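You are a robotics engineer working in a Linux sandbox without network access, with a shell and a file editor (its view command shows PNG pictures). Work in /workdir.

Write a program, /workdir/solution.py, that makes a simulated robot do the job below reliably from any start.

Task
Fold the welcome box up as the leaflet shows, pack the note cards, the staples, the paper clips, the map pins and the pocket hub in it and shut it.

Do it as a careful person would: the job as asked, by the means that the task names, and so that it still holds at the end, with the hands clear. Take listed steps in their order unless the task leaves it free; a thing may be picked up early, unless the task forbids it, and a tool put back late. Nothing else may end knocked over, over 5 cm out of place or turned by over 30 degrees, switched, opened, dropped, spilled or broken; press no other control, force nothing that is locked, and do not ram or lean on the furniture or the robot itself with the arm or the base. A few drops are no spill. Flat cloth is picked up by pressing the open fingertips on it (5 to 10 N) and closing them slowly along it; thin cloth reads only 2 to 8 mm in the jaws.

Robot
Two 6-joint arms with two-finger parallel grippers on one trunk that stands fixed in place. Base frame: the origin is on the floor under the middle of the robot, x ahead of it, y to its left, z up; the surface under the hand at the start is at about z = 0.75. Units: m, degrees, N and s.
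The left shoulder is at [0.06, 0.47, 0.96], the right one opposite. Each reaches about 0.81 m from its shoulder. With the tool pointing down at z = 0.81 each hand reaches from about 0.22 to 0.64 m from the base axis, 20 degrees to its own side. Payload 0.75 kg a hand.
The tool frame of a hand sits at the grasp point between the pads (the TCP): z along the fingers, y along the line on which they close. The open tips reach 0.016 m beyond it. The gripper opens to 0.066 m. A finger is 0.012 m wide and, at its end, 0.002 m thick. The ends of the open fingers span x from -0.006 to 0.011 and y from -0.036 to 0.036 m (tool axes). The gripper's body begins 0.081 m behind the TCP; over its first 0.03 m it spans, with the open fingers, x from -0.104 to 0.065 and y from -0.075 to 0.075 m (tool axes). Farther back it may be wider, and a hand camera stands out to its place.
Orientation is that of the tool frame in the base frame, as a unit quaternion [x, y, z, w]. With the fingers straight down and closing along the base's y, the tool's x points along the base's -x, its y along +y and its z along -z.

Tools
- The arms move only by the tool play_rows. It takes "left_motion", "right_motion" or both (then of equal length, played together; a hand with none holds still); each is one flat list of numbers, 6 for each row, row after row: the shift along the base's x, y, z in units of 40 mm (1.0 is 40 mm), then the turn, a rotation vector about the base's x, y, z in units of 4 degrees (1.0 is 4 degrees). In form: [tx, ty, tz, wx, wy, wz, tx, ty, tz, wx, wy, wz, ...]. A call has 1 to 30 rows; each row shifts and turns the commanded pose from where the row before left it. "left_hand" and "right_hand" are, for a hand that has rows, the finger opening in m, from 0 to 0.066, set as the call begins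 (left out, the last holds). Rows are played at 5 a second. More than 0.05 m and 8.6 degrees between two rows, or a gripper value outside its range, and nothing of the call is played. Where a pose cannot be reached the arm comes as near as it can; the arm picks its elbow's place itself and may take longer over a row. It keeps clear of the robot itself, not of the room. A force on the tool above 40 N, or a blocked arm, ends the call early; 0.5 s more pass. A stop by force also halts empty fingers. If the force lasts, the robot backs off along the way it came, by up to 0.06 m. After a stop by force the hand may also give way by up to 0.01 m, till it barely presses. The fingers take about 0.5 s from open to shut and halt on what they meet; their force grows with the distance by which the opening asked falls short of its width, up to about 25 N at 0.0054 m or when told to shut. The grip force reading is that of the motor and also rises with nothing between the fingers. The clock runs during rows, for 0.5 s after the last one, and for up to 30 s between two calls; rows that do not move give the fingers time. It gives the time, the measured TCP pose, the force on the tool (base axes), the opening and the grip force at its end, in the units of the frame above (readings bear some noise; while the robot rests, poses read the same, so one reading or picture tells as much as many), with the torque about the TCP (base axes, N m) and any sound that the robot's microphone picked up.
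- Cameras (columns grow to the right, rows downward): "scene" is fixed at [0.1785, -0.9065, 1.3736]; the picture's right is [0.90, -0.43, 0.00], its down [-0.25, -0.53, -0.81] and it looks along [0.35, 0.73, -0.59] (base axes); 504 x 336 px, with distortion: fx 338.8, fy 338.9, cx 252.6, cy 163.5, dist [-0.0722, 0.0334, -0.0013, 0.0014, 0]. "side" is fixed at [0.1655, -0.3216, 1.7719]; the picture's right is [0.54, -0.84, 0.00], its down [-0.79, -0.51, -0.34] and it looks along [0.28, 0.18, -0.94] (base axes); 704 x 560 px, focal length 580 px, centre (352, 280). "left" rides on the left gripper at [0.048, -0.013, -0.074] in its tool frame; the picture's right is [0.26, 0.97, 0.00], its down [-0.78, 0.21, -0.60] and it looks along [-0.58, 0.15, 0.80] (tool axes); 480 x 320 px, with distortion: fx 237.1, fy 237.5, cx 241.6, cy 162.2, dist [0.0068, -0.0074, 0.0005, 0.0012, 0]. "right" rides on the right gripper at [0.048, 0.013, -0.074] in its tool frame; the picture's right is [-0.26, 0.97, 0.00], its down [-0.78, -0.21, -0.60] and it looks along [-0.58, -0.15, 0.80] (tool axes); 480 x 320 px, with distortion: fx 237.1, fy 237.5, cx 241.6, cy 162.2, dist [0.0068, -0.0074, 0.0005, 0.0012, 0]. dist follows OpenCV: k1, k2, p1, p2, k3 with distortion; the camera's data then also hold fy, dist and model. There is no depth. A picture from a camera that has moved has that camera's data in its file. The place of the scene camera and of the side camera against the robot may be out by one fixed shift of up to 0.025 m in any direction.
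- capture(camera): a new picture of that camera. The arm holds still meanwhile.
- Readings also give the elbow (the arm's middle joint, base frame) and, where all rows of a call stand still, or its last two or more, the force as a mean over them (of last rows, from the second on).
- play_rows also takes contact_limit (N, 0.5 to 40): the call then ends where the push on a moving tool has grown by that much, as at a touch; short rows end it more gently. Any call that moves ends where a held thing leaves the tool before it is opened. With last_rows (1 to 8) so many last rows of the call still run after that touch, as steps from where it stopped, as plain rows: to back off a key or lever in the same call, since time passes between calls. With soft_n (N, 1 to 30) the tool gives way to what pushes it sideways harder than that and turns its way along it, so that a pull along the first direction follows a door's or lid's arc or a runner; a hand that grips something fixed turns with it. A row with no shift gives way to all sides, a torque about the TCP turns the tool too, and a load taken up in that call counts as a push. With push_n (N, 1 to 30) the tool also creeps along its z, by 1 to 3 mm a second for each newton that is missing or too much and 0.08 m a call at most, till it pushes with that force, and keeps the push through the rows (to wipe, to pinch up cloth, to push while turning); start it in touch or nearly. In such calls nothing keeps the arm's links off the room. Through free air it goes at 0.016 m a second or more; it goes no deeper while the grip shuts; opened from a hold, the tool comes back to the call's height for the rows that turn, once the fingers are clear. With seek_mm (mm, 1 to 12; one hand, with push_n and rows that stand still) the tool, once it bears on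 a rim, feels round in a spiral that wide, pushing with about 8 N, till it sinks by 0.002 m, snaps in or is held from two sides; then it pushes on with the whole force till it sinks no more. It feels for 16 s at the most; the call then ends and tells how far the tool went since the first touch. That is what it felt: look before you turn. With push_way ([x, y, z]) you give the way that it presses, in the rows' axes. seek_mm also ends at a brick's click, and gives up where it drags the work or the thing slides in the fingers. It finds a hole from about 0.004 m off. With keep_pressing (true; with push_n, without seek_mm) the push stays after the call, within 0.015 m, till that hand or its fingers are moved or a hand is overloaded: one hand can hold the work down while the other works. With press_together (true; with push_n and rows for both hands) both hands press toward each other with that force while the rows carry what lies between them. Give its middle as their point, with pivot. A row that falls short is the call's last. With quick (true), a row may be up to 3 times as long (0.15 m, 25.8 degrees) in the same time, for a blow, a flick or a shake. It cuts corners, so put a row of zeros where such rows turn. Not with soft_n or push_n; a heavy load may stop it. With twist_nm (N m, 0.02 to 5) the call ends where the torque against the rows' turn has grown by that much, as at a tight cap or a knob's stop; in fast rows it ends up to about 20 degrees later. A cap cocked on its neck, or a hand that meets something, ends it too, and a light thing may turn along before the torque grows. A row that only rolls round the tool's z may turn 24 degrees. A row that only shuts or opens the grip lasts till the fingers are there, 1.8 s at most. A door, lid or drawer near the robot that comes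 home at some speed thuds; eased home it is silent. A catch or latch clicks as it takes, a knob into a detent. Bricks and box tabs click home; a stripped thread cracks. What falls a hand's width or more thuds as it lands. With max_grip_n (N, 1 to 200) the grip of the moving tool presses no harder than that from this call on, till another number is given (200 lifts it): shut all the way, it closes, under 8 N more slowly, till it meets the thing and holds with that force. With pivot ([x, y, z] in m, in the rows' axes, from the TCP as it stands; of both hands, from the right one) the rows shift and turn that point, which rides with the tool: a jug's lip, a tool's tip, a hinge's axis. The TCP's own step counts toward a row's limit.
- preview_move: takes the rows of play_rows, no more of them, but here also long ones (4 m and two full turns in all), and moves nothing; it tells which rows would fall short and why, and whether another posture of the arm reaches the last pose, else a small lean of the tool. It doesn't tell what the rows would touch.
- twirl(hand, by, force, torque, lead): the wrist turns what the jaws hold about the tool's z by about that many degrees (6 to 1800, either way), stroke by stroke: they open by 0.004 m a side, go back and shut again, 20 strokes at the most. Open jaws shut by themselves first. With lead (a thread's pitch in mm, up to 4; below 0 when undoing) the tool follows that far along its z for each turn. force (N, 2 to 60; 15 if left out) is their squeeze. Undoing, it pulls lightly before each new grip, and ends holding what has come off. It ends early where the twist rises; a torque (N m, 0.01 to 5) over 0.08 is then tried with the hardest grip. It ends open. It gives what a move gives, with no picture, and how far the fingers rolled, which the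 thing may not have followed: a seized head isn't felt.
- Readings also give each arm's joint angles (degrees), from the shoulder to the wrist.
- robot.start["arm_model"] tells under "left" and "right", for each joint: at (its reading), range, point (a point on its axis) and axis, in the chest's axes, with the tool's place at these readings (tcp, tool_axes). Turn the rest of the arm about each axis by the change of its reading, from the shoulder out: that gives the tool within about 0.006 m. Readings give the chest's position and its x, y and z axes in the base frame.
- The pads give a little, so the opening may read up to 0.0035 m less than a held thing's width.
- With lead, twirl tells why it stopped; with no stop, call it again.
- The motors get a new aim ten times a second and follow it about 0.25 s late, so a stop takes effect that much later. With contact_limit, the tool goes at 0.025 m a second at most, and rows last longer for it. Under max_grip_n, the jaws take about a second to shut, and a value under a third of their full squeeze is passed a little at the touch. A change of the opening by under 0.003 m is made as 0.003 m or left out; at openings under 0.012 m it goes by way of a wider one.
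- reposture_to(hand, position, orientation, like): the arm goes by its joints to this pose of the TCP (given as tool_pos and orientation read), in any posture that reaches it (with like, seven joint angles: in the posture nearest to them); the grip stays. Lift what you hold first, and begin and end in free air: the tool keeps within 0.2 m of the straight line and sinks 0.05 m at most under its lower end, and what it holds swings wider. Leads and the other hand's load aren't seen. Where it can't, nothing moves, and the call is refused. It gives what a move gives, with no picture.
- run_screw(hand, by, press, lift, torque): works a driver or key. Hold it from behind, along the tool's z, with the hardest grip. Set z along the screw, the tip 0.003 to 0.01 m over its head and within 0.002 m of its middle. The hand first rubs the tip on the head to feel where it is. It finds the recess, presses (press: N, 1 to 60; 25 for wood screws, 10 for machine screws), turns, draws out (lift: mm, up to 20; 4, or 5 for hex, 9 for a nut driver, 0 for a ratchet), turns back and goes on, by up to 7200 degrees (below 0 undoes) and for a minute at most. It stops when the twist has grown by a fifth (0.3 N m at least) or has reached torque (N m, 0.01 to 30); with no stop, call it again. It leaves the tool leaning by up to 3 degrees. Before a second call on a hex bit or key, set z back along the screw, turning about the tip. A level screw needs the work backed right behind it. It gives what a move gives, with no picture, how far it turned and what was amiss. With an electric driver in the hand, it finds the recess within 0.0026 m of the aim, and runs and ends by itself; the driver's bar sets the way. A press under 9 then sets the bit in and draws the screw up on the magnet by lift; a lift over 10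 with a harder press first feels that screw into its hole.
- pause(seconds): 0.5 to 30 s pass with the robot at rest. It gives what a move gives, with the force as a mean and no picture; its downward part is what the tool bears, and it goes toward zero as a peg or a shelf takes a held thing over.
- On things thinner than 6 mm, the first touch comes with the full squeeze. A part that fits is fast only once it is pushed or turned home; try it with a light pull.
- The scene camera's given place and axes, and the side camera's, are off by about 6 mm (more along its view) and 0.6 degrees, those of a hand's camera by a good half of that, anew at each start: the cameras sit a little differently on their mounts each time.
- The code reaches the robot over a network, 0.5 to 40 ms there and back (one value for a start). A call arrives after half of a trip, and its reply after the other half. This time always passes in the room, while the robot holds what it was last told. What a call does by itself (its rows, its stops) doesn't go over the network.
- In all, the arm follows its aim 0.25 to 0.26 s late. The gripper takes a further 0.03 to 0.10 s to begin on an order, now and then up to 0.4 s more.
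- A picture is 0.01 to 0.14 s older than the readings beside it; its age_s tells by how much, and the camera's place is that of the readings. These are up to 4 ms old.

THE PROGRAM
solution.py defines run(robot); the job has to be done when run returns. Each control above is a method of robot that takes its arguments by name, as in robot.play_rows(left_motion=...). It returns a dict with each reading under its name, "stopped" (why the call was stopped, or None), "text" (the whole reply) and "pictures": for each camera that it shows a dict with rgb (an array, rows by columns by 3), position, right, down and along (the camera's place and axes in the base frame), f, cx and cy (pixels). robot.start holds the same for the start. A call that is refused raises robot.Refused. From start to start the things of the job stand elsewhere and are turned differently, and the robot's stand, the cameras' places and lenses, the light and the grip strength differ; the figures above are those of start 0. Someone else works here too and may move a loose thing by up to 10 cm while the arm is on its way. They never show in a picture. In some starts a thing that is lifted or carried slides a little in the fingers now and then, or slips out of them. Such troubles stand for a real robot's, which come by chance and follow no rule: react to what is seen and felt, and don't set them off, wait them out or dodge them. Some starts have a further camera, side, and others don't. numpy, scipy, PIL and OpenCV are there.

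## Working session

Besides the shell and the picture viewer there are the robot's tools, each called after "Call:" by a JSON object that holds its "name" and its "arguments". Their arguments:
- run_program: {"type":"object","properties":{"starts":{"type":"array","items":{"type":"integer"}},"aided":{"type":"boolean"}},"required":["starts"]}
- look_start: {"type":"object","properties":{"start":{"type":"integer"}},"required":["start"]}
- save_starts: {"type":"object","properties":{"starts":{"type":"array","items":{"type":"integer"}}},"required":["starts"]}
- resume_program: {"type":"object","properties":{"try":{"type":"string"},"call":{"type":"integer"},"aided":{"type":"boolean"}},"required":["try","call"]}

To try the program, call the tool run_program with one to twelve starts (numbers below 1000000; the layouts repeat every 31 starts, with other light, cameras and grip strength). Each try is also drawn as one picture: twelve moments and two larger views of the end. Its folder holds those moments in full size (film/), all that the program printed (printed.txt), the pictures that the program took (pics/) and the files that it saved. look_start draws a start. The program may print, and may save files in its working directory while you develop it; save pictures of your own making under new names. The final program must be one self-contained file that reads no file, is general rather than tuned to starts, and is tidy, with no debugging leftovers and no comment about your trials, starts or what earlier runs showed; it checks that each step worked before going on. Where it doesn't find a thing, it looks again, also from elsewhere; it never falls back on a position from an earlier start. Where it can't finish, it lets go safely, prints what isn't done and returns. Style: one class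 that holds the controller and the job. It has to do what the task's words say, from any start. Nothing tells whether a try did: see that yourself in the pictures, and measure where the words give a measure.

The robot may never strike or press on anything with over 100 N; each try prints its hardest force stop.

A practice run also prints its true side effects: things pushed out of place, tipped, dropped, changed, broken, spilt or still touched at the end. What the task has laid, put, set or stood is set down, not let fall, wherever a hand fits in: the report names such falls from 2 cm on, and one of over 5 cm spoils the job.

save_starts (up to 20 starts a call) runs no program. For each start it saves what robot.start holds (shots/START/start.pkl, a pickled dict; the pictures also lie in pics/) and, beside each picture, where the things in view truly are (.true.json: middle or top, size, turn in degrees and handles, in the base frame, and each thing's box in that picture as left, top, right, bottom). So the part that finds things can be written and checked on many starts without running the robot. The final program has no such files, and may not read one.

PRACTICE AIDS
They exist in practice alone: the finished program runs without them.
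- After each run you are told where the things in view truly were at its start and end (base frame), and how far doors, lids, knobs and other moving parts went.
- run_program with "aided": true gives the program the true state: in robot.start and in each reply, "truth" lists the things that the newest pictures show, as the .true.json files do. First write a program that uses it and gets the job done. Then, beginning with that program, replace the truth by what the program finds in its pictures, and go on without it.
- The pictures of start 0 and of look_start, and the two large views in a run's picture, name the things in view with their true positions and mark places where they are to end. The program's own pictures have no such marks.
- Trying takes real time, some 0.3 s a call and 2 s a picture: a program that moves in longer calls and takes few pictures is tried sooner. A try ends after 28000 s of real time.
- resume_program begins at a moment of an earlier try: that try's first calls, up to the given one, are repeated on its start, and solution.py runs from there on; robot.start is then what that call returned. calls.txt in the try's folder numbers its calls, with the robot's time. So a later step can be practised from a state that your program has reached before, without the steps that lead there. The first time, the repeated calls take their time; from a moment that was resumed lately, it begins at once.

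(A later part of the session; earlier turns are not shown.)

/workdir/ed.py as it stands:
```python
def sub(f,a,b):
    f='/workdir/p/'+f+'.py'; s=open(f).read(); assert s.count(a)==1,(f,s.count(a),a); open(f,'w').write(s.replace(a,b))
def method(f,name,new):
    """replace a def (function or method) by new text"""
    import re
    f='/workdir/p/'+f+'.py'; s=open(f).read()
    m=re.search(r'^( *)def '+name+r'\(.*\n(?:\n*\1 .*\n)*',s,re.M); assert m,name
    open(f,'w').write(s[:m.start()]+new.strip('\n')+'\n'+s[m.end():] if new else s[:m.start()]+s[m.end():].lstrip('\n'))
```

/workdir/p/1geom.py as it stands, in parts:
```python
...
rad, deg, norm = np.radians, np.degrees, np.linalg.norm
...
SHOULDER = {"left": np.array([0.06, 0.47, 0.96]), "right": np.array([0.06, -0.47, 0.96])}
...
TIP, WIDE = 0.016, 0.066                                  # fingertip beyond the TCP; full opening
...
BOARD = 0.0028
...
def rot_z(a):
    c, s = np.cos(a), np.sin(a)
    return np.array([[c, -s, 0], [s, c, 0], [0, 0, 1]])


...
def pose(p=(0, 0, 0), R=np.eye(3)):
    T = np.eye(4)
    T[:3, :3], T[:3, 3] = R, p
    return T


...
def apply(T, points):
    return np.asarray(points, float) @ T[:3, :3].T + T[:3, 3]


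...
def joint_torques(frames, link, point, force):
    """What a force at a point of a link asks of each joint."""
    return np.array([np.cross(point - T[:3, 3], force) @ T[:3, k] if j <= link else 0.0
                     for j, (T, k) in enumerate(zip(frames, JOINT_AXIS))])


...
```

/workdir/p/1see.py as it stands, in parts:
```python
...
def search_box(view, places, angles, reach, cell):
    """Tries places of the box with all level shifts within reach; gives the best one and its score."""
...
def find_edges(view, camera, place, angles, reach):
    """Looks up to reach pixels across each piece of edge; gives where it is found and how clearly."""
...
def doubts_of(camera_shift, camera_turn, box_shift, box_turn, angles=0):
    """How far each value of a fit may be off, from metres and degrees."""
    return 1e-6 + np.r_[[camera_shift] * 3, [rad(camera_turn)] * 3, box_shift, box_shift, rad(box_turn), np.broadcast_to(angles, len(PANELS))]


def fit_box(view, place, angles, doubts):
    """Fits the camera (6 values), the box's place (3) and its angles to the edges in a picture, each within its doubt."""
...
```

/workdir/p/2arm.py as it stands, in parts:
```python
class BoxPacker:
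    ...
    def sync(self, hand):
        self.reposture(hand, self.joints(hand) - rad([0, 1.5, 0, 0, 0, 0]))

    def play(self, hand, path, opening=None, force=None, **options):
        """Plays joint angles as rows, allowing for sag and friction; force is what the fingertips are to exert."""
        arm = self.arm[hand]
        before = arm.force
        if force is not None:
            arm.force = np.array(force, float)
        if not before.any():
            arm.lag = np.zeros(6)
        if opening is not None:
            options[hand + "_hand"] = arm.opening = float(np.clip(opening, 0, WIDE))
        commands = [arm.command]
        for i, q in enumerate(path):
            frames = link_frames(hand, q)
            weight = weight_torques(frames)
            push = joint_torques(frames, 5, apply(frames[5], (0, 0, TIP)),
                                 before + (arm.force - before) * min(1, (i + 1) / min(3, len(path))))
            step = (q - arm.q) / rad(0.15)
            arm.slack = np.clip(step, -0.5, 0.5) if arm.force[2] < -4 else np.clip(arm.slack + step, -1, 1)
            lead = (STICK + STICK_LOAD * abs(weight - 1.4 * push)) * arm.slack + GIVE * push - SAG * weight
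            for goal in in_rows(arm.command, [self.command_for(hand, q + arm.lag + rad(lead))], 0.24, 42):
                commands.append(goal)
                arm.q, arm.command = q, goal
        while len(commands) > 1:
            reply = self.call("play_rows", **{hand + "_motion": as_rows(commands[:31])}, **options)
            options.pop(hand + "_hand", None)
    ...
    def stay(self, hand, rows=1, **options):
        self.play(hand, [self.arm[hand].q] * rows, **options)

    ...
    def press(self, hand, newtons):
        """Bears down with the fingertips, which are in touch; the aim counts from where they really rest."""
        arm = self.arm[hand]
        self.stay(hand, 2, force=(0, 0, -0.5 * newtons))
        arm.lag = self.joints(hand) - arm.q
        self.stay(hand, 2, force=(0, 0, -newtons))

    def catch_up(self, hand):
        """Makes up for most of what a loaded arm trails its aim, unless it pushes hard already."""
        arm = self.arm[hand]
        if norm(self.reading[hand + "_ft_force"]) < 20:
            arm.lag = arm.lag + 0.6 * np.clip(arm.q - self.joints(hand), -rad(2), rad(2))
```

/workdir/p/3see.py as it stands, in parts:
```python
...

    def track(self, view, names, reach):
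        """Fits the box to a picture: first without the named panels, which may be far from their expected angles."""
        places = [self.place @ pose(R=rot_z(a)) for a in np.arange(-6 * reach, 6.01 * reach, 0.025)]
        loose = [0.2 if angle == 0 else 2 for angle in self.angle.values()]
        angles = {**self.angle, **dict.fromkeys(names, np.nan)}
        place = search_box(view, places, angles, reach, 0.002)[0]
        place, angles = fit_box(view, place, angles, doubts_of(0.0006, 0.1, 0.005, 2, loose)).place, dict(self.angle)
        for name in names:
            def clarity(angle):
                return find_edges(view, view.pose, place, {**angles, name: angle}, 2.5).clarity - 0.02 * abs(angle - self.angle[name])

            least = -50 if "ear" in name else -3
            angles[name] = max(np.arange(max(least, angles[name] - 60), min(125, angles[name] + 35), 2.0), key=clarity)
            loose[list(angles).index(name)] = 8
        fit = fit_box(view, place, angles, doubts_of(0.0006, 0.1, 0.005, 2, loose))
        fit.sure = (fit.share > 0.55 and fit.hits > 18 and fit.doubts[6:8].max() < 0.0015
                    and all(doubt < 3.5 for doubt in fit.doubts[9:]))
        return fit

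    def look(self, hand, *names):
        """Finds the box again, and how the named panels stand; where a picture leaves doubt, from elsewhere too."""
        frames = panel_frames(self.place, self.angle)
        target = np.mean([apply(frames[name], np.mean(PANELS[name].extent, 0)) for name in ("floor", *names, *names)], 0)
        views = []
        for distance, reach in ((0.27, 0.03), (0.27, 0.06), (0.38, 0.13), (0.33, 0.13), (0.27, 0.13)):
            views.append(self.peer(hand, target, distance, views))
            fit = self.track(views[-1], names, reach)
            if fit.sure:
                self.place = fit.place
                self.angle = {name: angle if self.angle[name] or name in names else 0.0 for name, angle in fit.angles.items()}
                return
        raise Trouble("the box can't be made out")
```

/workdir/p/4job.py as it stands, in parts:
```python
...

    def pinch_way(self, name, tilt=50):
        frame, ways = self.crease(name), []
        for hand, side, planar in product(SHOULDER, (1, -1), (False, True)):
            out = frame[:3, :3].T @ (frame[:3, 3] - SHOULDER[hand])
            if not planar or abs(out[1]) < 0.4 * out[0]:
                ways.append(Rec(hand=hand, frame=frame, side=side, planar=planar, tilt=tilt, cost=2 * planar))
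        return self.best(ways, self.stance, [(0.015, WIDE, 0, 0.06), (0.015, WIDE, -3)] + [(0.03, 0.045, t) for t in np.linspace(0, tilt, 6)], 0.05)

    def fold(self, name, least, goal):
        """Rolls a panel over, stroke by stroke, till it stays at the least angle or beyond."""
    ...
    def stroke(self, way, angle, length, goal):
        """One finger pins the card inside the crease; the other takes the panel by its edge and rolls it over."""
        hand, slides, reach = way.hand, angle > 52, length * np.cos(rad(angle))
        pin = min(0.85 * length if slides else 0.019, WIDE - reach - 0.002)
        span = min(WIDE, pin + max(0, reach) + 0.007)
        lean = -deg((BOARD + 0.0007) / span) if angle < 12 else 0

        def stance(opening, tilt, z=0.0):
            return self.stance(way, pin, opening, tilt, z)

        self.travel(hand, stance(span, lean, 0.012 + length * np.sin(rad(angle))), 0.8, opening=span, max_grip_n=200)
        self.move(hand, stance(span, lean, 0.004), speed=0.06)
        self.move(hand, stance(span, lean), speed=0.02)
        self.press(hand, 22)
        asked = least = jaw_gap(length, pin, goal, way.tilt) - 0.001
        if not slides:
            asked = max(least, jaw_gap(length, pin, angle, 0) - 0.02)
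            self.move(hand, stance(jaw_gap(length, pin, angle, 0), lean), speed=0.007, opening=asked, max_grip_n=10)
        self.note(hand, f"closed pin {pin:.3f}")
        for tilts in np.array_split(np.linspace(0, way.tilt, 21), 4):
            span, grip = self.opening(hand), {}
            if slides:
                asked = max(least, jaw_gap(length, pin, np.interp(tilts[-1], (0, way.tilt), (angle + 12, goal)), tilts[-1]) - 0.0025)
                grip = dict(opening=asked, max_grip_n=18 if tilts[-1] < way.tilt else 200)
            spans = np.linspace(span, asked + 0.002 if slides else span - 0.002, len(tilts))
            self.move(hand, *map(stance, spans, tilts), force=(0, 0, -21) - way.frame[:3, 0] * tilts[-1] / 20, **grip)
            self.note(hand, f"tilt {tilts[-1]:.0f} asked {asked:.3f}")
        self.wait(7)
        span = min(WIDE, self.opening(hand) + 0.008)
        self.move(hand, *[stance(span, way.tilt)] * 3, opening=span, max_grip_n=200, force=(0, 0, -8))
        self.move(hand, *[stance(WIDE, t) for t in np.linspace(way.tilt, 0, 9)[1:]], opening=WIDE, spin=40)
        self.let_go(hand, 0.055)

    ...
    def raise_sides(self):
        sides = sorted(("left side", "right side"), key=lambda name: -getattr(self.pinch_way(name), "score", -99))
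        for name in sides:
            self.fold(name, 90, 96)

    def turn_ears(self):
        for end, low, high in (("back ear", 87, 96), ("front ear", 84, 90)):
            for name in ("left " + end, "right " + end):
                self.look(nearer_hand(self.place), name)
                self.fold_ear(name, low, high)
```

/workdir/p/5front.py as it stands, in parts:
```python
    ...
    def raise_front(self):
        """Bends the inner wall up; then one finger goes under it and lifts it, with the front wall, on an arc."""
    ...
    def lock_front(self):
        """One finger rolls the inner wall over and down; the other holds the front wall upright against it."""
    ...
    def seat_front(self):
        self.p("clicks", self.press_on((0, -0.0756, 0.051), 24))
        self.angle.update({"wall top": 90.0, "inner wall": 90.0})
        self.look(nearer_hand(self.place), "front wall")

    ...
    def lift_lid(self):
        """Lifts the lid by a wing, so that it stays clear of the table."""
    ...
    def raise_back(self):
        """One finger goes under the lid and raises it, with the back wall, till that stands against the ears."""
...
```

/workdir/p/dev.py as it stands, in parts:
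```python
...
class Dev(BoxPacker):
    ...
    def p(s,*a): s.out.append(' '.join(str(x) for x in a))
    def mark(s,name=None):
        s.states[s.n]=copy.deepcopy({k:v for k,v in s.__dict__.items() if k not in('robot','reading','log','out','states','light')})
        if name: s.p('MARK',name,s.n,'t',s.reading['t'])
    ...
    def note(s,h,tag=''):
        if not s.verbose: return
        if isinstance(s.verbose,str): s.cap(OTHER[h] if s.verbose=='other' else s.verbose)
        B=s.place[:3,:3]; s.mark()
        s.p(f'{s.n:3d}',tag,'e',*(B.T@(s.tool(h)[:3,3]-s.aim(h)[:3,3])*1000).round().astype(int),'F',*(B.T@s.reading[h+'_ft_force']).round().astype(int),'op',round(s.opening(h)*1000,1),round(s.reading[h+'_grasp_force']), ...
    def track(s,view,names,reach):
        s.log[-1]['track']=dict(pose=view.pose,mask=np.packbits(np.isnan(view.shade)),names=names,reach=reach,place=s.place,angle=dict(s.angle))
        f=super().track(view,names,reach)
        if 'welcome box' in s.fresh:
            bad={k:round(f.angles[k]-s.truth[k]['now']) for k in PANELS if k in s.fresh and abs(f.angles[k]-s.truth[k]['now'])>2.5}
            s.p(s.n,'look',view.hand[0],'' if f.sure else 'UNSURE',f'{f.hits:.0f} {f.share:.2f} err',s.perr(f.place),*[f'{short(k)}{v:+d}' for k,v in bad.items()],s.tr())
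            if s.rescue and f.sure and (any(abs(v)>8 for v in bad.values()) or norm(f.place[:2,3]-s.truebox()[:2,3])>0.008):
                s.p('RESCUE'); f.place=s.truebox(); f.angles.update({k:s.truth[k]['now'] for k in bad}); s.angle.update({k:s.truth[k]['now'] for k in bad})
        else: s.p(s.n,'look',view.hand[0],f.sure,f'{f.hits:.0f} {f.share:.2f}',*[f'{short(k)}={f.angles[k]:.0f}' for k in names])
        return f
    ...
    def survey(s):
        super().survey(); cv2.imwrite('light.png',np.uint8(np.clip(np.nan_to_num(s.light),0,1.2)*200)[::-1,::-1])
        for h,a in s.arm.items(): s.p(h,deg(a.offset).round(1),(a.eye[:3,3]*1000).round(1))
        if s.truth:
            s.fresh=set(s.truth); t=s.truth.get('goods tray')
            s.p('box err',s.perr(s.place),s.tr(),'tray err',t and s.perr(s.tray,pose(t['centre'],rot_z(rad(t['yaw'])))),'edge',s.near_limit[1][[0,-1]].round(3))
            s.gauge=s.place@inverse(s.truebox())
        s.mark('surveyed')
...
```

Call:
{"name": "resume_program", "arguments": {"try": "075_start6", "call": 46, "aided": true}}

```text
start 6: the program ran to its end; ended at 321 s after 109 calls; force stops 0; side effects: none; picture: runs/076_start6/film.png
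truly, at the start (base frame, m): welcome box middle [0.338, -0.095, 0.751], turned -176.0 degrees; note cards middle [0.398, 0.166, 0.763], turned 179.0 degrees; welcome box inside top [0.338, -0.097, 0.753], turned -176.0 degrees; staples middle [0.432, 0.25, 0.762], turned -96.0 degrees; paper clips middle [0.366, 0.253, 0.764], turned -91.0 degrees; map pins middle [0.443, 0.346, 0.764], turned -98.0 degrees; pocket hub middle [0.376, 0.349, 0.762], turned -92.0 degrees; welcome box front wall middle [0.331, 0.01, 0.751], turned to -0.0 degrees (shut 90.0, open 0.0); welcome box wall top middle [0.329, 0.037, 0.751], turned to -0.0 degrees (shut 90.0, open 0.0); welcome box inner wall middle [0.327, 0.064, 0.751], turned to -0.0 degrees (shut 90.0, open 0.0); welcome box left front ear middle [0.456, 0.021, 0.751], turned to -0.0 degrees (shut 90.0, open 0.0); welcome box left side middle [0.464, -0.087, 0.751], turned to 0.0 degrees (shut 90.0, open 0.0); goods tray middle [0.405, 0.264, 0.754], turned 176.0 degrees; welcome box right side middle [0.213, -0.104, 0.751], turned to 0.0 degrees (shut 90.0, open 0.0); welcome box back wall middle [0.346, -0.201, 0.751], turned to -0.0 degrees (shut 90.0, open 0.0); welcome box left back ear middle [0.471, -0.192, 0.751], turned to 0.0 degrees (shut 90.0, open 0.0)
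truly, at the end (base frame, m): welcome box middle [0.281, -0.114, 0.752], turned -176.0 degrees; note cards middle [0.398, 0.166, 0.763], turned 179.0 degrees; welcome box inside top [0.282, -0.116, 0.753], turned -176.0 degrees; staples middle [0.432, 0.25, 0.762], turned -96.0 degrees; paper clips middle [0.366, 0.253, 0.764], turned -91.0 degrees; map pins middle [0.443, 0.346, 0.764], turned -98.0 degrees; pocket hub middle [0.376, 0.349, 0.762], turned -92.0 degrees; welcome box left side middle [0.384, -0.107, 0.776], turned to 86.9 degrees (shut 90.0, open 0.0); welcome box left front ear middle [0.383, 0.0, 0.775], turned to -13.5 degrees (shut 90.0, open 0.0); welcome box left back ear middle [0.398, -0.211, 0.775], turned to -13.5 degrees (shut 90.0, open 0.0); welcome box front wall middle [0.274, -0.009, 0.752], turned to 0.1 degrees (shut 90.0, open 0.0); welcome box back wall middle [0.289, -0.22, 0.751], turned to -0.0 degrees (shut 90.0, open 0.0); welcome box wall top middle [0.272, 0.019, 0.752], turned to -0.0 degrees (shut 90.0, open 0.0); welcome box inner wall middle [0.27, 0.046, 0.752], turned to -0.0 degrees (shut 90.0, open 0.0); goods tray middle [0.405, 0.264, 0.754], turned 176.0 degrees; welcome box right side middle [0.156, -0.123, 0.752], turned to 0.0 degrees (shut 90.0, open 0.0)
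truly, parts that move: welcome box front wall turns from 90 (shut) to 0 (open) degrees: -0 at the start, -0 to 0.1 on the way, 0.1 at the end; welcome box wall top turns from 90 (shut) to 0 (open) degrees: -0 at the start, -0 to -0 on the way, -0 at the end; welcome box inner wall turns from 90 (shut) to 0 (open) degrees: -0 at the start, -0 to -0 on the way, -0 at the end; welcome box left front ear turns from 90 (shut) to 0 (open) degrees: -0 at the start, -29 to -0 on the way, -13.5 at the end; welcome box left side turns from 90 (shut) to 0 (open) degrees: 0 at the start, 0 to 147 on the way, 86.9 at the end; welcome box right side turns from 90 (shut) to 0 (open) degrees: 0 at the start, 0 to 0 on the way, 0 at the end; welcome box back wall turns from 90 (shut) to 0 (open) degrees: -0 at the start, -0 to 0.1 on the way, -0 at the end; welcome box left back ear turns from 90 (shut) to 0 (open) degrees: 0 at the start, -29 to 0 on the way, -13.5 at the end
```

```bash
cd /workdir; ./o | cut -c1-150
```

```text
== runs/076_start6
 54 closed pin 0.017 e -3 3 1 F -5 -6 21 op 62.3 9 @ 0.339 -0.095 184 
 56 tilt 12 asked 0.044 e -3 4 1 F -8 -7 19 op 61.0 9 @ 0.338 -0.095 183  ls=19
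 58 tilt 25 asked 0.044 e 4 5 -3 F -3 -4 21 op 44.7 0 @ 0.338 -0.096 183  ls=3
 60 tilt 38 asked 0.044 e -3 5 1 F -8 -4 21 op 42.8 0 @ 0.338 -0.096 183 
 62 tilt 50 asked 0.044 e -2 5 0 F -8 -4 25 op 39.5 0 @ 0.337 -0.096 183 
68 look r  47 0.99 err 0.2 0.9 -0.0 ls+3 @ 0.337 -0.097 183 
left side hold 163 set 5.9 score -4
 76 closed pin 0.017 e -2 1 1 F -5 -4 22 op 63.4 8 @ 0.337 -0.097 183 
 78 tilt 12 asked 0.044 e -1 2 0 F -7 -5 19 op 61.7 9 @ 0.336 -0.097 183  ls=23
 80 tilt 25 asked 0.044 e 0 3 1 F -7 -5 22 op 59.5 9 @ 0.335 -0.097 183  ls=39
 82 tilt 38 asked 0.044 e -1 3 0 F -8 -3 18 op 53.3 7 @ 0.333 -0.097 182  ls=51
 84 tilt 50 asked 0.044 e -5 4 0 F -11 -1 24 op 47.0 4 @ 0.329 -0.098 182  ls=58
90 look r UNSURE 37 1.00 err 0.4 0.5 -0.3 @ 0.319 -0.101 183  ls=26
92 look r  60 0.96 err -0.3 0.1 -0.1 ls-3 @ 0.319 -0.101 183 
left side hold 163 set 22.5 score -4
100 closed pin 0.019 e 0 3 0 F -5 -5 19 op 62.2 8 @ 0.319 -0.101 183 
102 tilt 12 asked 0.042 e 2 4 0 F -7 -5 16 op 58.2 9 @ 0.318 -0.101 182  ls=44
104 tilt 25 asked 0.042 e 3 6 -1 F -7 -3 18 op 48.2 7 @ 0.312 -0.103 182  ls=59
106 tilt 38 asked 0.042 e 0 7 0 F -7 -2 22 op 43.1 3 @ 0.308 -0.103 182  ls=70
108 tilt 50 asked 0.042 e -3 8 0 F -9 -2 25 op 39.3 0 @ 0.303 -0.105 182  ls=77
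114 look r  40 0.91 err 0.4 0.4 -0.1 @ 0.297 -0.107 183  ls=43
left side hold 163 set 40.2 score -3
121 closed pin 0.019 e 2 1 0 F 0 -1 24 op 45.2 6 @ 0.297 -0.107 183  ls=51
123 tilt 12 asked 0.033 e 3 1 -1 F -2 -3 21 op 33.7 1 @ 0.297 -0.107 183  ls=78
125 tilt 25 asked 0.033 e -2 1 0 F -5 -5 21 op 32.2 0 @ 0.297 -0.107 183  ls=92
127 tilt 38 asked 0.033 e -2 1 1 F -1 1 28 op 31.1 0 @ 0.297 -0.107 183  ls=103
129 tilt 50 asked 0.033 e -2 1 1 F -1 2 30 op 29.8 0 @ 0.297 -0.107 183  ls=113
135 look r  43 0.90 err 0.6 0.7 0.2 @ 0.296 -0.109 183  ls=66
left side hold 163 set 65.1 score -3
141 closed pin 0.040 e 1 1 0 F -3 -2 26 op 65.7 0 @ 0.296 -0.109 183 
143 tilt 12 asked 0.039 e 1 2 0 F -7 -7 20 op 41.3 6 @ 0.297 -0.109 183  ls=106
145 tilt 25 asked 0.033 e -1 3 0 F -8 -6 19 op 31.6 0 @ 0.294 -0.11 183  ls=119
147 tilt 38 asked 0.024 e -2 4 0 F -8 -4 23 op 23.9 1 @ 0.293 -0.11 183  lfe=-3 ls=136 lbe=-3
149 tilt 50 asked 0.012 e -7 4 2 F -11 -4 27 op 14.8 10 @ 0.29 -0.11 183  lfe=-18 ls=144 lbe=-18
155 look r  32 0.72 err 0.1 0.1 -0.1 lfe+13 lbe+14 @ 0.281 -0.114 184  lfe=-14 ls=87 lbe=-14
RESCUE
left side hold 163 set 85.9 score -3
real 188 cpu 4 sim 321.4 calls 155
```

```bash
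cd /workdir; python3 - <<'EOF'
from ed import *
sub('2arm','''            push = joint_torques(frames, 5, apply(frames[5], (0, 0, TIP)),
                                 before + (arm.force - before) * min(1, (i + 1) / min(3, len(path))))
''','''            force = before + (arm.force - before) * min(1, (i + 1) / min(3, len(path)))
            push = joint_torques(frames, 5, apply(frames[5], (0, 0, TIP)), force - force[2] * arm.skew)
''')
sub('2arm',"            arm.lag = np.zeros(6)\n","            arm.lag, arm.skew = np.zeros(6), np.zeros(3)\n")
sub('2arm','''        self.stay(hand, 2, force=(0, 0, -newtons))
''','''        self.stay(hand, 2, force=(0, 0, -newtons))
        for _ in range(2):
            self.trim(hand, 0.7)
            self.stay(hand, 2)

    def trim(self, hand, share):
        """Corrects the push of an arm that bears down by a share of what it is felt to be off."""
        arm = self.arm[hand]
        self.verbose and self.p("   F", *(self.place[:3, :3].T @ self.reading[hand + "_ft_force"]).round())
        arm.skew = np.clip(arm.skew - share * (arm.force + self.reading[hand + "_ft_force"]) / arm.force[2], -0.6, 0.6)
''')
sub('4job',"min(0.85 * length if slides else 0.019, WIDE - reach - 0.002)","min(0.85 * length, WIDE - reach - 0.009) if slides else min(0.019, WIDE - reach - 0.0045)")
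sub('4job',"pin + max(0, reach) + 0.007","pin + max(0, reach) + 0.009")
sub('4job','''            self.note(hand, f"tilt {tilts[-1]:.0f} asked {asked:.3f}")
''','''            self.note(hand, f"tilt {tilts[-1]:.0f} asked {asked:.3f}")
            v, self.verbose = self.verbose, 0
            self.trim(hand, 0.3)
            self.verbose = v
''')
EOF
./mk
```

```text
(no output)
```

Call:
{"name": "resume_program", "arguments": {"try": "075_start6", "call": 46, "aided": true}}

```text
start 6: the program ran to its end; ended at 350 s after 125 calls; force stops 0; side effects: none; picture: runs/077_start6/film.png
truly, at the start (base frame, m): welcome box middle [0.338, -0.095, 0.751], turned -176.0 degrees; note cards middle [0.398, 0.166, 0.763], turned 179.0 degrees; welcome box inside top [0.338, -0.097, 0.753], turned -176.0 degrees; staples middle [0.432, 0.25, 0.762], turned -96.0 degrees; paper clips middle [0.366, 0.253, 0.764], turned -91.0 degrees; map pins middle [0.443, 0.346, 0.764], turned -98.0 degrees; pocket hub middle [0.376, 0.349, 0.762], turned -92.0 degrees; welcome box front wall middle [0.331, 0.01, 0.751], turned to -0.0 degrees (shut 90.0, open 0.0); welcome box wall top middle [0.329, 0.037, 0.751], turned to -0.0 degrees (shut 90.0, open 0.0); welcome box inner wall middle [0.327, 0.064, 0.751], turned to -0.0 degrees (shut 90.0, open 0.0); welcome box left front ear middle [0.456, 0.021, 0.751], turned to -0.0 degrees (shut 90.0, open 0.0); welcome box left side middle [0.464, -0.087, 0.751], turned to 0.0 degrees (shut 90.0, open 0.0); goods tray middle [0.405, 0.264, 0.754], turned 176.0 degrees; welcome box right side middle [0.213, -0.104, 0.751], turned to 0.0 degrees (shut 90.0, open 0.0); welcome box back wall middle [0.346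, -0.201, 0.751], turned to -0.0 degrees (shut 90.0, open 0.0); welcome box left back ear middle [0.471, -0.192, 0.751], turned to 0.0 degrees (shut 90.0, open 0.0)
truly, at the end (base frame, m): welcome box middle [0.293, -0.111, 0.752], turned -175.0 degrees; note cards middle [0.398, 0.166, 0.763], turned 179.0 degrees; welcome box inside top [0.293, -0.112, 0.753], turned -175.0 degrees; staples middle [0.432, 0.25, 0.762], turned -96.0 degrees; paper clips middle [0.366, 0.253, 0.764], turned -91.0 degrees; map pins middle [0.443, 0.346, 0.764], turned -98.0 degrees; pocket hub middle [0.376, 0.349, 0.762], turned -92.0 degrees; welcome box left side middle [0.396, -0.102, 0.776], turned to 85.0 degrees (shut 90.0, open 0.0); welcome box left front ear middle [0.39, 0.005, 0.775], turned to -5.0 degrees (shut 90.0, open 0.0); welcome box left back ear middle [0.407, -0.207, 0.775], turned to -5.0 degrees (shut 90.0, open 0.0); welcome box front wall middle [0.284, -0.005, 0.752], turned to 0.1 degrees (shut 90.0, open 0.0); welcome box back wall middle [0.302, -0.216, 0.752], turned to -0.0 degrees (shut 90.0, open 0.0); welcome box wall top middle [0.282, 0.022, 0.752], turned to -0.0 degrees (shut 90.0, open 0.0); welcome box inner wall middle [0.28, 0.049, 0.752], turned to -0.0 degrees (shut 90.0, open 0.0); goods tray middle [0.405, 0.264, 0.754], turned 176.0 degrees; welcome box right side middle [0.168, -0.121, 0.752], turned to 0.1 degrees (shut 90.0, open 0.0)
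truly, parts that move: welcome box front wall turns from 90 (shut) to 0 (open) degrees: -0 at the start, -0 to 0.1 on the way, 0.1 at the end; welcome box wall top turns from 90 (shut) to 0 (open) degrees: -0 at the start, -0 to -0 on the way, -0 at the end; welcome box inner wall turns from 90 (shut) to 0 (open) degrees: -0 at the start, -0 to -0 on the way, -0 at the end; welcome box left front ear turns from 90 (shut) to 0 (open) degrees: -0 at the start, -18.8 to 0.2 on the way, -5 at the end; welcome box left side turns from 90 (shut) to 0 (open) degrees: 0 at the start, 0 to 142.8 on the way, 85 at the end; welcome box right side turns from 90 (shut) to 0 (open) degrees: 0 at the start, 0 to 0.1 on the way, 0.1 at the end; welcome box back wall turns from 90 (shut) to 0 (open) degrees: -0 at the start, -0 to 0.1 on the way, -0 at the end; welcome box left back ear turns from 90 (shut) to 0 (open) degrees: 0 at the start, -18.7 to 0.3 on the way, -5 at the end
```

```bash
cd /workdir; ./o | cut -c1-150
```

```text
== runs/077_start6
   F 3.0 -1.0 26.0
   F 2.0 1.0 22.0
 56 closed pin 0.014 e -2 2 1 F -9 -5 16 op 61.6 9 @ 0.339 -0.095 184 
 58 tilt 12 asked 0.041 e 3 5 0 F -9 -3 19 op 58.1 9 @ 0.333 -0.096 183  ls=18
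 60 tilt 25 asked 0.041 e 2 5 0 F -5 -3 19 op 56.6 8 @ 0.333 -0.096 183  ls=33
 62 tilt 38 asked 0.041 e 7 4 -4 F 4 4 24 op 39.2 0 @ 0.333 -0.096 183  ls=13
 64 tilt 50 asked 0.041 e 1 5 1 F 0 4 29 op 37.2 0 @ 0.333 -0.096 183 
70 look r UNSURE 38 0.98 err 0.5 0.3 -0.1 @ 0.333 -0.096 183 
72 look r UNSURE 62 0.98 err 0.3 -0.3 -0.0 ls+3 @ 0.333 -0.096 183 
74 look r UNSURE 68 0.86 err -0.4 -0.2 -0.1 ls+8 @ 0.333 -0.096 183 
76 look r UNSURE 11 0.23 err 50.8 4.7 1.1 ls-3 @ 0.333 -0.096 183 
78 look r  56 0.90 err -0.2 0.5 -0.2 ls+3 @ 0.333 -0.096 183 
left side hold 163 set 16.5 score -4
   F -2.0 -3.0 19.0
   F 3.0 5.0 23.0
 88 closed pin 0.016 e -2 2 1 F -6 -6 20 op 62.0 9 @ 0.333 -0.096 183 
 90 tilt 12 asked 0.041 e -1 3 0 F -7 -5 19 op 59.8 9 @ 0.332 -0.097 183  ls=29
 92 tilt 25 asked 0.041 e -1 3 0 F -7 -4 17 op 56.6 8 @ 0.332 -0.097 182  ls=46
 94 tilt 38 asked 0.041 e -4 6 -2 F -6 -3 18 op 43.7 8 @ 0.324 -0.098 182  ls=50
 96 tilt 50 asked 0.041 e -9 5 2 F -5 1 28 op 43.7 10 @ 0.323 -0.098 182  ls=62
102 look r  35 0.97 err -0.1 0.3 -0.1 @ 0.321 -0.1 183  ls=32
left side hold 163 set 30.3 score -3
   F -2.0 -0.0 20.0
   F -3.0 -3.0 23.0
111 closed pin 0.019 e -1 2 0 F 1 1 22 op 57.5 7 @ 0.321 -0.1 183  ls=34
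113 tilt 12 asked 0.038 e 2 2 -1 F 1 0 22 op 48.9 8 @ 0.321 -0.1 183  ls=59
115 tilt 25 asked 0.038 e 2 2 -1 F -2 -1 21 op 39.1 0 @ 0.321 -0.1 183  ls=84
117 tilt 38 asked 0.038 e -1 2 0 F 1 2 29 op 37.2 0 @ 0.321 -0.1 183  ls=96
119 tilt 50 asked 0.038 e -1 2 1 F -3 2 23 op 36.4 0 @ 0.321 -0.1 183  ls=106
125 look r  42 0.90 err 0.0 0.7 -0.0 @ 0.319 -0.102 184  ls=61
left side hold 163 set 59.8 score -3
   F -2.0 -1.0 20.0
   F 1.0 0.0 22.0
133 closed pin 0.033 e -1 1 0 F -2 0 22 op 65.7 0 @ 0.319 -0.102 184 
135 tilt 12 asked 0.034 e -2 2 0 F -7 -4 19 op 34.7 1 @ 0.32 -0.102 183  ls=97
137 tilt 25 asked 0.028 e -3 2 0 F -4 -3 20 op 28.3 1 @ 0.319 -0.102 183  ls=115
139 tilt 38 asked 0.020 e -5 3 0 F -3 1 24 op 19.7 0 @ 0.316 -0.102 183  ls=129
141 tilt 50 asked 0.010 e -10 3 1 F -10 -3 22 op 11.1 4 @ 0.314 -0.103 183  lfe=-10 ls=139 lbe=-10
147 look r UNSURE 22 0.62 err 15.8 1.6 0.1 ls+18 @ 0.307 -0.106 184  lfe=0 ls=83 lbe=0
149 look r  39 0.79 err -0.3 0.7 0.0 @ 0.307 -0.106 184 
left side hold 163 set 81.6 score -3
   F 1.0 -2.0 22.0
   F -1.0 1.0 25.0
157 closed pin 0.040 e 0 1 0 F -1 0 19 op 55.4 0 @ 0.307 -0.106 184 
159 tilt 12 asked 0.037 e -1 1 0 F -3 -2 19 op 38.4 5 @ 0.308 -0.106 184  ls=119
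161 tilt 25 asked 0.031 e -4 2 0 F -7 -5 16 op 30.5 0 @ 0.305 -0.107 184  ls=118
163 tilt 38 asked 0.022 e -6 2 0 F -4 1 25 op 22.3 0 @ 0.304 -0.107 184  ls=135
165 tilt 50 asked 0.012 e -10 3 1 F -8 -1 22 op 13.7 6 @ 0.3 -0.106 184  lfe=-15 ls=142 lbe=-15
171 look r  34 0.75 err 0.1 0.1 -0.1 lfe+5 lbe+5 @ 0.293 -0.111 185  lfe=-5 ls=85 lbe=-5
left side hold 163 set 84.0 score -3
real 224 cpu 9 sim 349.8 calls 171
```

```bash
cd /workdir; python3 - <<'EOF'
from ed import *
sub('2arm','''            force = before + (arm.force - before) * min(1, (i + 1) / min(3, len(path)))
            push = joint_torques(frames, 5, apply(frames[5], (0, 0, TIP)), force - force[2] * arm.skew)
''','''            force = before + (arm.force - before) * min(1, (i + 1) / min(3, len(path)))
            push = joint_torques(frames, 5, apply(frames[5], (0, 0, TIP)), force)
''')
sub('2arm',"            arm.lag, arm.skew = np.zeros(6), np.zeros(3)\n","            arm.lag = np.zeros(6)\n")
method('2arm','trim','')
sub('2arm','''        for _ in range(2):
            self.trim(hand, 0.7)
            self.stay(hand, 2)
''','')
sub('4job','''            v, self.verbose = self.verbose, 0
            self.trim(hand, 0.3)
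            self.verbose = v
''','')
sub('4job',"min(0.85 * length, WIDE","min(1.1 * length, WIDE")
s=open('p/4job.py').read()
s=s.replace("way.tilt","most").replace("def pinch_way(self, name, tilt=50):","def pinch_way(self, name):").replace("tilt=tilt, cost=2","cost=2").replace("np.linspace(0, tilt, 6)","np.linspace(0, 50, 6)")
s=s.replace("        lean = -deg((BOARD","        most = deg(np.arcsin(min(0.766, 0.73 * length / pin)))\n        lean = -deg((BOARD")
open('p/4job.py','w').write(s)
sub('4job',"self.fold(name, 90, 96)","self.fold(name, 86.5, 94)")
method('3see','track','''
    def track(self, view, names, reach):
        """Fits the box to a picture, starting with and without the named panels, which may stand otherwise than expected."""
        places = [self.place @ pose(R=rot_z(a)) for a in np.arange(-6 * reach, 6.01 * reach, 0.025)]
        fits = []
        for angles in (self.angle, {**self.angle, **dict.fromkeys(names, np.nan)})[:1 + bool(names)]:
            loose = {name: 0.2 if angle == 0 else 2 for name, angle in angles.items()}
            place = search_box(view, places, angles, reach, 0.002)[0]
            place, angles = fit_box(view, place, angles, doubts_of(0.0006, 0.1, 0.005, 2, [*loose.values()])).place, dict(self.angle)
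            for name in names:
                def clarity(angle):
                    return find_edges(view, view.pose, place, {**angles, name: angle}, 2.5).clarity - 0.02 * abs(angle - self.angle[name])

                least = max(-50 if "ear" in name else -3, angles[name] - 80)
                angles[name], loose[name] = max(np.arange(least, min(125, angles[name] + 35), 2.0), key=clarity), 8
            fits.append(fit_box(view, place, angles, doubts_of(0.0006, 0.1, 0.005, 2, [*loose.values()])))
        fit = max(fits, key=lambda fit: fit.hits * fit.share)
        fit.sure = (fit.share > 0.6 and fit.hits > 20 and fit.doubts[6:8].max() < 0.0015
                    and all(doubt < (3.5 if angle > 30 else 7) for doubt, angle in zip(fit.doubts[9:], fit.angles.values())))
        return fit
''')
sub('3see','("floor", *names, *names)','("floor", *names[:1])')
sub('3see',"((0.27, 0.03), (0.27, 0.06), (0.38, 0.13), (0.33, 0.13), (0.27, 0.13))","((0.3, 0.035), (0.3, 0.06), (0.38, 0.13), (0.33, 0.13), (0.27, 0.13))")
sub('dev',"abs(f.angles[k]-s.truth[k]['now'])>2.5}","abs(f.angles[k]-s.truth[k]['now'])>2.5 and ('ear' not in k or k in names or s.angle[k])}")
EOF
sed -i 's/else 6 if run>.074. else 99/else 6 if "ear" not in n or k["angle"][n] and run>"074" else 99/' t19.py; python3 t19.py 073,075_start6,076,077
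cat > p/x.py <<'EOF'
STATE=None
def job(d):
    for h in SHOULDER: d.sync(h)
    d.survey()
    d.raise_sides(); d.mark('sides')
    d.turn_ears(); d.mark('ears')
    d.verbose='scene'; d.fold("wall top", 20, 31); d.verbose='other'
    d.raise_front(); d.mark('raised')
    d.lock_front(); d.verbose=False; d.seat_front(); d.mark('front')
    for k in ('left lid wing','right lid wing'): d.fold(k,88,94)
    d.mark('wings'); d.fold('lid flap',86,90); d.mark('flap')
    d.lift_lid(); d.raise_back(); d.mark('back')
EOF
./mk; cat > o <<'EOF'
#!/usr/bin/env python3
import sys,glob,re,os
n=sys.argv[1] if len(sys.argv)>1 and sys.argv[1]!='-' else sorted(os.listdir('/workdir/runs'))[-1][:3]
for r in sorted(glob.glob(f'/workdir/runs/{n}*')):
    print('==',r[14:]); t=open(r+'/out.txt').read()
    if len(sys.argv)>2 and 'MARK '+sys.argv[2] in t: t=t[t.index('MARK '+sys.argv[2]):]
    t=re.sub(r'^(left|right) \[.*\n','',t,flags=re.M)
    t=re.sub(r'look (\w)  \d+ [01]\.\d+ err -?[01]\.\d -?[01]\.\d -?0\.\d',r'\1',t)
    t=re.sub(r'\n[a-z ]+ (?:hold|turn) (\d+) set \S+ score (\S+)',r' h\1 s\2',t)
    t=re.sub(r'@ 0(\.\d+) (-?)0(\.\d+)',r'@\1 \2\3',t)
    print(re.sub(' +',' ',t))
EOF
```

```text
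0 start20 146  41 0.97 [-3.2  1.9  1.1] {'ls*': (0, 58, 4)}
1 start20 163  36 0.95 [-3.4  1.7  0.8] {'ls*': (5, 56, 9)}
2 start6 80  47 1.0 [ 5.  -3.7 -0.4] {'ls*': (4, 31, 7)}
3 start6 92  60 0.96 [ 4.1 -3.9 -0.3] {'ls*': (26, 35, 23)}
4 start6 74  68 0.86 [ 4.  -4.3 -0.4] {'ls*': (13, 29, 22)}
5 start6 76  36 0.96 [ 4.4 -3.4 -0.6] {'ls*': (13, 29, 20)}
6 start6 78  56 0.9 [ 4.1 -3.6 -0.6] {'ls*': (13, 29, 16)}
looks, wrong, unsure [81, 7, 0]
```

Call:
{"name": "run_program", "arguments": {"starts": [20,6], "aided": true}}

```text
start 20: the program ran to its end; ended at 994 s after 463 calls; force stops 0; side effects: none; picture: runs/078_start20/film.png
truly, at the start (base frame, m): welcome box middle [0.481, -0.191, 0.751], turned 179.0 degrees; note cards middle [0.42, 0.151, 0.763], turned 70.0 degrees; welcome box inside top [0.481, -0.193, 0.753], turned 179.0 degrees; staples middle [0.489, 0.092, 0.762], turned 155.0 degrees; paper clips middle [0.512, 0.153, 0.764], turned 160.0 degrees; map pins middle [0.577, 0.051, 0.764], turned 153.0 degrees; pocket hub middle [0.601, 0.114, 0.762], turned 159.0 degrees; goods tray middle [0.51, 0.113, 0.754], turned 67.0 degrees; welcome box right front ear middle [0.359, -0.081, 0.751], turned to -0.0 degrees (shut 90.0, open 0.0); welcome box right side middle [0.356, -0.188, 0.751], turned to 0.0 degrees (shut 90.0, open 0.0); welcome box inner wall middle [0.485, -0.031, 0.751], turned to -0.0 degrees (shut 90.0, open 0.0); welcome box wall top middle [0.485, -0.058, 0.751], turned to -0.0 degrees (shut 90.0, open 0.0); welcome box right back ear middle [0.354, -0.293, 0.751], turned to 0.0 degrees (shut 90.0, open 0.0); welcome box front wall middle [0.484, -0.085, 0.751], turned to -0.0 degrees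 (shut 90.0, open 0.0); welcome box back wall middle [0.479, -0.297, 0.751], turned to -0.0 degrees (shut 90.0, open 0.0); welcome box right lid wing middle [0.361, -0.398, 0.751], turned to 0.0 degrees (shut 90.0, open 0.0)
truly, at the end (base frame, m): welcome box middle [0.394, -0.237, 0.752], turned -177.0 degrees; note cards middle [0.42, 0.151, 0.763], turned 71.0 degrees; welcome box inside top [0.394, -0.239, 0.753], turned -177.0 degrees; staples middle [0.49, 0.093, 0.762], turned 156.0 degrees; paper clips middle [0.513, 0.155, 0.764], turned 161.0 degrees; map pins middle [0.578, 0.053, 0.764], turned 154.0 degrees; pocket hub middle [0.602, 0.116, 0.762], turned 160.0 degrees; welcome box left back ear middle [0.473, -0.31, 0.775], turned to 91.1 degrees (shut 90.0, open 0.0); welcome box right back ear middle [0.325, -0.319, 0.775], turned to 90.9 degrees (shut 90.0, open 0.0); welcome box back wall middle [0.4, -0.343, 0.752], turned to -0.0 degrees (shut 90.0, open 0.0); welcome box inner wall middle [0.386, -0.11, 0.811], turned to 1.4 degrees (shut 90.0, open 0.0); welcome box left side middle [0.495, -0.231, 0.776], turned to 90.1 degrees (shut 90.0, open 0.0); welcome box right side middle [0.293, -0.243, 0.776], turned to 91.7 degrees (shut 90.0, open 0.0); welcome box wall top middle [0.387, -0.118, 0.786], turned to 31.3 degrees (shut 90.0, open 0.0); welcome box right front ear middle [0.318, -0.162, 0.775], turned to 88.2 degrees (shut 90.0, open 0.0); welcome box front wall middle [0.388, -0.137, 0.767], turned to 40.0 degrees (shut 90.0, open 0.0)
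truly, parts that move: welcome box right front ear turns from 90 (shut) to 0 (open) degrees: -0 at the start, -72.1 to 147.7 on the way, 88.2 at the end; welcome box right side turns from 90 (shut) to 0 (open) degrees: 0 at the start, 0 to 158.9 on the way, 91.7 at the end; welcome box inner wall turns from 90 (shut) to 0 (open) degrees: -0 at the start, -1.1 to 13.9 on the way, 1.4 at the end; welcome box wall top turns from 90 (shut) to 0 (open) degrees: -0 at the start, -0.1 to 56.9 on the way, 31.3 at the end; welcome box right back ear turns from 90 (shut) to 0 (open) degrees: 0 at the start, -72 to 153.6 on the way, 90.9 at the end; welcome box front wall turns from 90 (shut) to 0 (open) degrees: -0 at the start, -3.7 to 73.4 on the way, 40 at the end; welcome box back wall turns from 90 (shut) to 0 (open) degrees: -0 at the start, -0.6 to 0.5 on the way, -0 at the end; welcome box right lid wing turns from 90 (shut) to 0 (open) degrees: 0 at the start, 0 to 0.1 on the way, 0.1 at the end

start 6: the program ran to its end; ended at 308 s after 126 calls; force stops 0; side effects: none; picture: runs/078_start6/film.png
truly, at the start (base frame, m): welcome box middle [0.338, -0.095, 0.751], turned -176.0 degrees; note cards middle [0.398, 0.166, 0.763], turned 179.0 degrees; welcome box inside top [0.338, -0.097, 0.753], turned -176.0 degrees; staples middle [0.432, 0.25, 0.762], turned -96.0 degrees; paper clips middle [0.366, 0.253, 0.764], turned -91.0 degrees; map pins middle [0.443, 0.346, 0.764], turned -98.0 degrees; pocket hub middle [0.376, 0.349, 0.762], turned -92.0 degrees; welcome box front wall middle [0.331, 0.01, 0.751], turned to -0.0 degrees (shut 90.0, open 0.0); welcome box wall top middle [0.329, 0.037, 0.751], turned to -0.0 degrees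 (shut 90.0, open 0.0); welcome box inner wall middle [0.327, 0.064, 0.751], turned to -0.0 degrees (shut 90.0, open 0.0); welcome box left front ear middle [0.456, 0.021, 0.751], turned to -0.0 degrees (shut 90.0, open 0.0); welcome box left side middle [0.464, -0.087, 0.751], turned to 0.0 degrees (shut 90.0, open 0.0); goods tray middle [0.405, 0.264, 0.754], turned 176.0 degrees; welcome box right side middle [0.213, -0.104, 0.751], turned to 0.0 degrees (shut 90.0, open 0.0); welcome box back wall middle [0.346, -0.201, 0.751], turned to -0.0 degrees (shut 90.0, open 0.0); welcome box left back ear middle [0.471, -0.192, 0.751], turned to 0.0 degrees (shut 90.0, open 0.0)
truly, at the end (base frame, m): welcome box middle [0.285, -0.114, 0.752], turned -175.0 degrees; note cards middle [0.398, 0.166, 0.763], turned 179.0 degrees; welcome box inside top [0.285, -0.115, 0.753], turned -175.0 degrees; staples middle [0.432, 0.25, 0.762], turned -96.0 degrees; paper clips middle [0.366, 0.253, 0.764], turned -91.0 degrees; map pins middle [0.443, 0.346, 0.764], turned -98.0 degrees; pocket hub middle [0.376, 0.349, 0.762], turned -92.0 degrees; welcome box left side middle [0.387, -0.105, 0.776], turned to 87.2 degrees (shut 90.0, open 0.0); welcome box left front ear middle [0.383, 0.002, 0.775], turned to -11.2 degrees (shut 90.0, open 0.0); welcome box left back ear middle [0.401, -0.209, 0.775], turned to -11.2 degrees (shut 90.0, open 0.0); welcome box front wall middle [0.276, -0.008, 0.752], turned to 0.1 degrees (shut 90.0, open 0.0); welcome box back wall middle [0.294, -0.219, 0.752], turned to -0.0 degrees (shut 90.0, open 0.0); welcome box wall top middle [0.273, 0.019, 0.752], turned to -0.0 degrees (shut 90.0, open 0.0); goods tray middle [0.405, 0.264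, 0.754], turned 176.0 degrees; welcome box inner wall middle [0.271, 0.046, 0.752], turned to -0.0 degrees (shut 90.0, open 0.0); welcome box right side middle [0.16, -0.125, 0.752], turned to 0.0 degrees (shut 90.0, open 0.0)
truly, parts that move: welcome box front wall turns from 90 (shut) to 0 (open) degrees: -0 at the start, -0 to 0.2 on the way, 0.1 at the end; welcome box wall top turns from 90 (shut) to 0 (open) degrees: -0 at the start, -0 to -0 on the way, -0 at the end; welcome box inner wall turns from 90 (shut) to 0 (open) degrees: -0 at the start, -0 to -0 on the way, -0 at the end; welcome box left front ear turns from 90 (shut) to 0 (open) degrees: -0 at the start, -27.9 to 0.1 on the way, -11.2 at the end; welcome box left side turns from 90 (shut) to 0 (open) degrees: 0 at the start, 0 to 146.6 on the way, 87.2 at the end; welcome box right side turns from 90 (shut) to 0 (open) degrees: 0 at the start, 0 to 0 on the way, 0 at the end; welcome box back wall turns from 90 (shut) to 0 (open) degrees: -0 at the start, -0 to 0.1 on the way, -0 at the end; welcome box left back ear turns from 90 (shut) to 0 (open) degrees: 0 at the start, -27.9 to 0.1 on the way, -11.2 at the end
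```

```bash
cd /workdir; ./o
```

```text
== 078_start20
cal 4 1 3 3 2 1 2 1 1 1 2 2 1 1 1 2
box err -7.7 -4.3 0.0 @.481 -.191 179 tray err -6.0 -5.0 1.0 edge [0.321 0.281]
MARK surveyed 44 t 135.5
61 r rs-4 @.489 -.191 178 rs=32 h159 s-11
shift to [ 0.482 -0.255] 178
72 r rs-4 @.487 -.246 178 
88 r @.488 -.246 178 rs=61 h159 s-6
97 STOP in row 5 (right hand): the held thing left the tool; the commanded 
104 r @.499 -.246 179 rfe=-38 rs=93 rbe=-38 h159 s-7
shift to [ 0.473 -0.28 ] 171
113 r @.483 -.274 171 rs=91
130 r @.471 -.275 171 h159 s-9
147 r ls+3 @.453 -.275 171 h159 s-4
164 look r 50 0.92 err -1.2 -2.7 0.1 @.447 -.275 170 ls=3 h159 s-4
181 r @.434 -.275 169 ls=32 h159 s-4
197 r @.43 -.275 169 ls=60 h159 s-4
206 STOP in row 5 (right hand): the held thing left the tool; the commanded 
213 r @.414 -.274 167 ls=82 h159 s-4
222 STOP in row 5 (right hand): the held thing left the tool; the commanded 
229 r @.399 -.273 168 lbe=-14 lfe=-14 ls=86 h159 s-4
244 r @.378 -.272 168 lbe=-36 lfe=-36 ls=93 h170 s-4
MARK sides 244 t 544.5
246 look r 52 0.83 err -0.0 -2.1 -0.0 @.378 -.272 168 
263 r @.379 -.271 169 lbe=92 h155 s-3
265 look r 79 0.93 err -2.1 -1.5 -0.1 @.379 -.271 169 
shift to [ 0.389 -0.277] 177
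275 r @.395 -.27 175 ls=91
294 r @.397 -.269 176 rs=90 rbe=91 h155 s-7
296 r @.397 -.269 176 
315 look r 64 0.76 err -2.1 -0.9 -0.4 @.396 -.269 176 lfe=87 h147 s-6
317 look r 90 0.83 err -2.9 -1.2 0.1 rfe+17 @.396 -.269 176 
RESCUE
shift to [ 0.388 -0.244] 184
327 r @.397 -.245 182 
345 r @.398 -.245 183 rfe=88 h147 s-10
MARK ears 345 t 803.2
354 closed pin 0.008 e 1 -2 1 F -5 -5 18 op 59.2 7 @.398 -.243 183 
356 tilt 12 asked 0.057 e 4 -1 0 F -5 -8 16 op 58.3 4 @.399 -.246 184 iw=9 wt=10
358 tilt 25 asked 0.057 e 4 -1 0 F -4 -7 20 op 57.4 1 @.4 -.247 184 iw=14 wt=19
360 tilt 37 asked 0.057 e 5 -1 0 F 1 -3 27 op 56.1 0 @.4 -.247 184 wt=31
362 tilt 50 asked 0.057 e 5 0 0 F 0 -6 26 op 53.2 0 @.4 -.247 184 iw=-1 wt=9
368 look r 68 0.76 err -1.4 -2.2 -0.1 @.396 -.25 183 h53 s-3
376 closed pin 0.009 e 2 -4 1 F -6 -8 14 op 59.2 4 @.396 -.25 183 
378 tilt 12 asked 0.058 e 6 -1 0 F -4 -7 16 op 57.4 0 @.396 -.254 184 iw=5 wt=19
380 tilt 25 asked 0.058 e 7 -1 0 F -4 -7 18 op 57.0 0 @.396 -.255 185 iw=10 wt=27
382 tilt 37 asked 0.058 e 7 -1 0 F 0 -4 24 op 55.0 0 @.396 -.255 185 iw=-1 wt=10
384 tilt 50 asked 0.058 e 6 -1 0 F 1 -3 26 op 54.1 0 @.396 -.255 185 
390 look r 75 0.83 err -1.2 -2.1 -0.1 wt+3 @.394 -.257 184 h53 s-3
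398 closed pin 0.009 e 1 -1 1 F -5 -5 18 op 63.1 9 @.394 -.257 184 
400 tilt 12 asked 0.058 e 1 0 0 F -4 -7 17 op 62.3 8 @.395 -.258 184 iw=5 wt=20
402 tilt 25 asked 0.058 e 2 0 0 F -3 -5 20 op 60.1 6 @.395 -.259 185 iw=11 wt=30
404 tilt 37 asked 0.058 e 2 0 0 F 0 -4 24 op 57.9 0 @.395 -.259 185 iw=13 wt=42
406 tilt 50 asked 0.058 e 2 0 0 F 1 -4 28 op 55.9 0 @.395 -.259 185 wt=56
412 look r UNSURE 72 0.79 err -2.1 -2.0 -0.1 wt-9 @.393 -.261 184 iw=0 wt=30
414 r @.393 -.261 184 h53 s-3
shift to [ 0.386 -0.236] 184
423 r @.395 -.236 183 rs=92
434 raise 0 e -3 0 10 F -2 3 -5 op 50.6 1 @.394 -.236 183 iw=2 wt=38 fw=8
436 raise 10 e -3 1 6 F -1 -2 -4 op 50.6 1 @.394 -.236 183 iw=4 wt=44 fw=12
438 raise 20 e -3 0 2 F 0 -3 -4 op 50.6 2 @.394 -.237 183 wt=46 fw=18
440 raise 30 e -3 -1 1 F 2 -7 1 op 50.6 2 @.394 -.237 183 fw=26
442 raise 40 e -3 -2 -6 F 2 -8 2 op 50.6 1 @.394 -.237 183 iw=8 wt=56 fw=28
444 raise 50 e 7 3 -1 F 2 -8 2 op 50.4 1 @.394 -.237 183 fw=43
446 raise 60 e 3 1 -1 F 2 -8 2 op 50.4 1 @.394 -.237 183 fw=53
448 raise 70 e 3 1 0 F 2 -7 3 op 50.2 0 @.394 -.237 183 rfe=89 wt=55 fw=63
450 raise 80 e 3 0 0 F 2 -8 3 op 50.2 0 @.394 -.237 183 fw=72
455 look l UNSURE 33 0.70 err 0.1 -2.6 0.6 @.394 -.237 183 iw=1 wt=31
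457 look l UNSURE 46 0.81 err -0.1 -1.0 0.1 @.394 -.237 183 
459 look l UNSURE 52 0.82 err 1.5 2.2 0.5 @.394 -.237 183 fw=40
461 look l UNSURE 46 0.75 err -0.2 0.7 0.1 @.394 -.237 183 
463 look l UNSURE 56 0.88 err 0.3 -0.3 -0.1 @.394 -.237 183 
EXC Trouble("the box can't be made out") job:1380 raise_front:1180 look:1356 look:913
real 982 cpu 72 sim 994.3 calls 463

== 078_start6
cal 1 1 1 1 1 2 1 1 1 1 1 1 0 1 1 1
box err 4.3 -4.0 -0.3 @.338 -.095 184 tray err 7.0 0.0 0.0 edge [0.156 0.156]
MARK surveyed 46 t 143.2
63 r ls+3 @.332 -.097 183 ls=3 h159 s-4
80 r @.318 -.101 182 ls=29 h159 s-3
96 r @.314 -.104 183 ls=63 h159 s-3
111 r @.301 -.109 184 ls=84 h159 s-3
126 r @.285 -.114 185 lfe=-11 ls=87 lbe=-11 h159 s-3
EXC Trouble('there is no place where the hands get at the box') job:1377 raise_sides:1137 fold:1049 arrange:940
real 272 cpu 35 sim 308.2 calls 126
```

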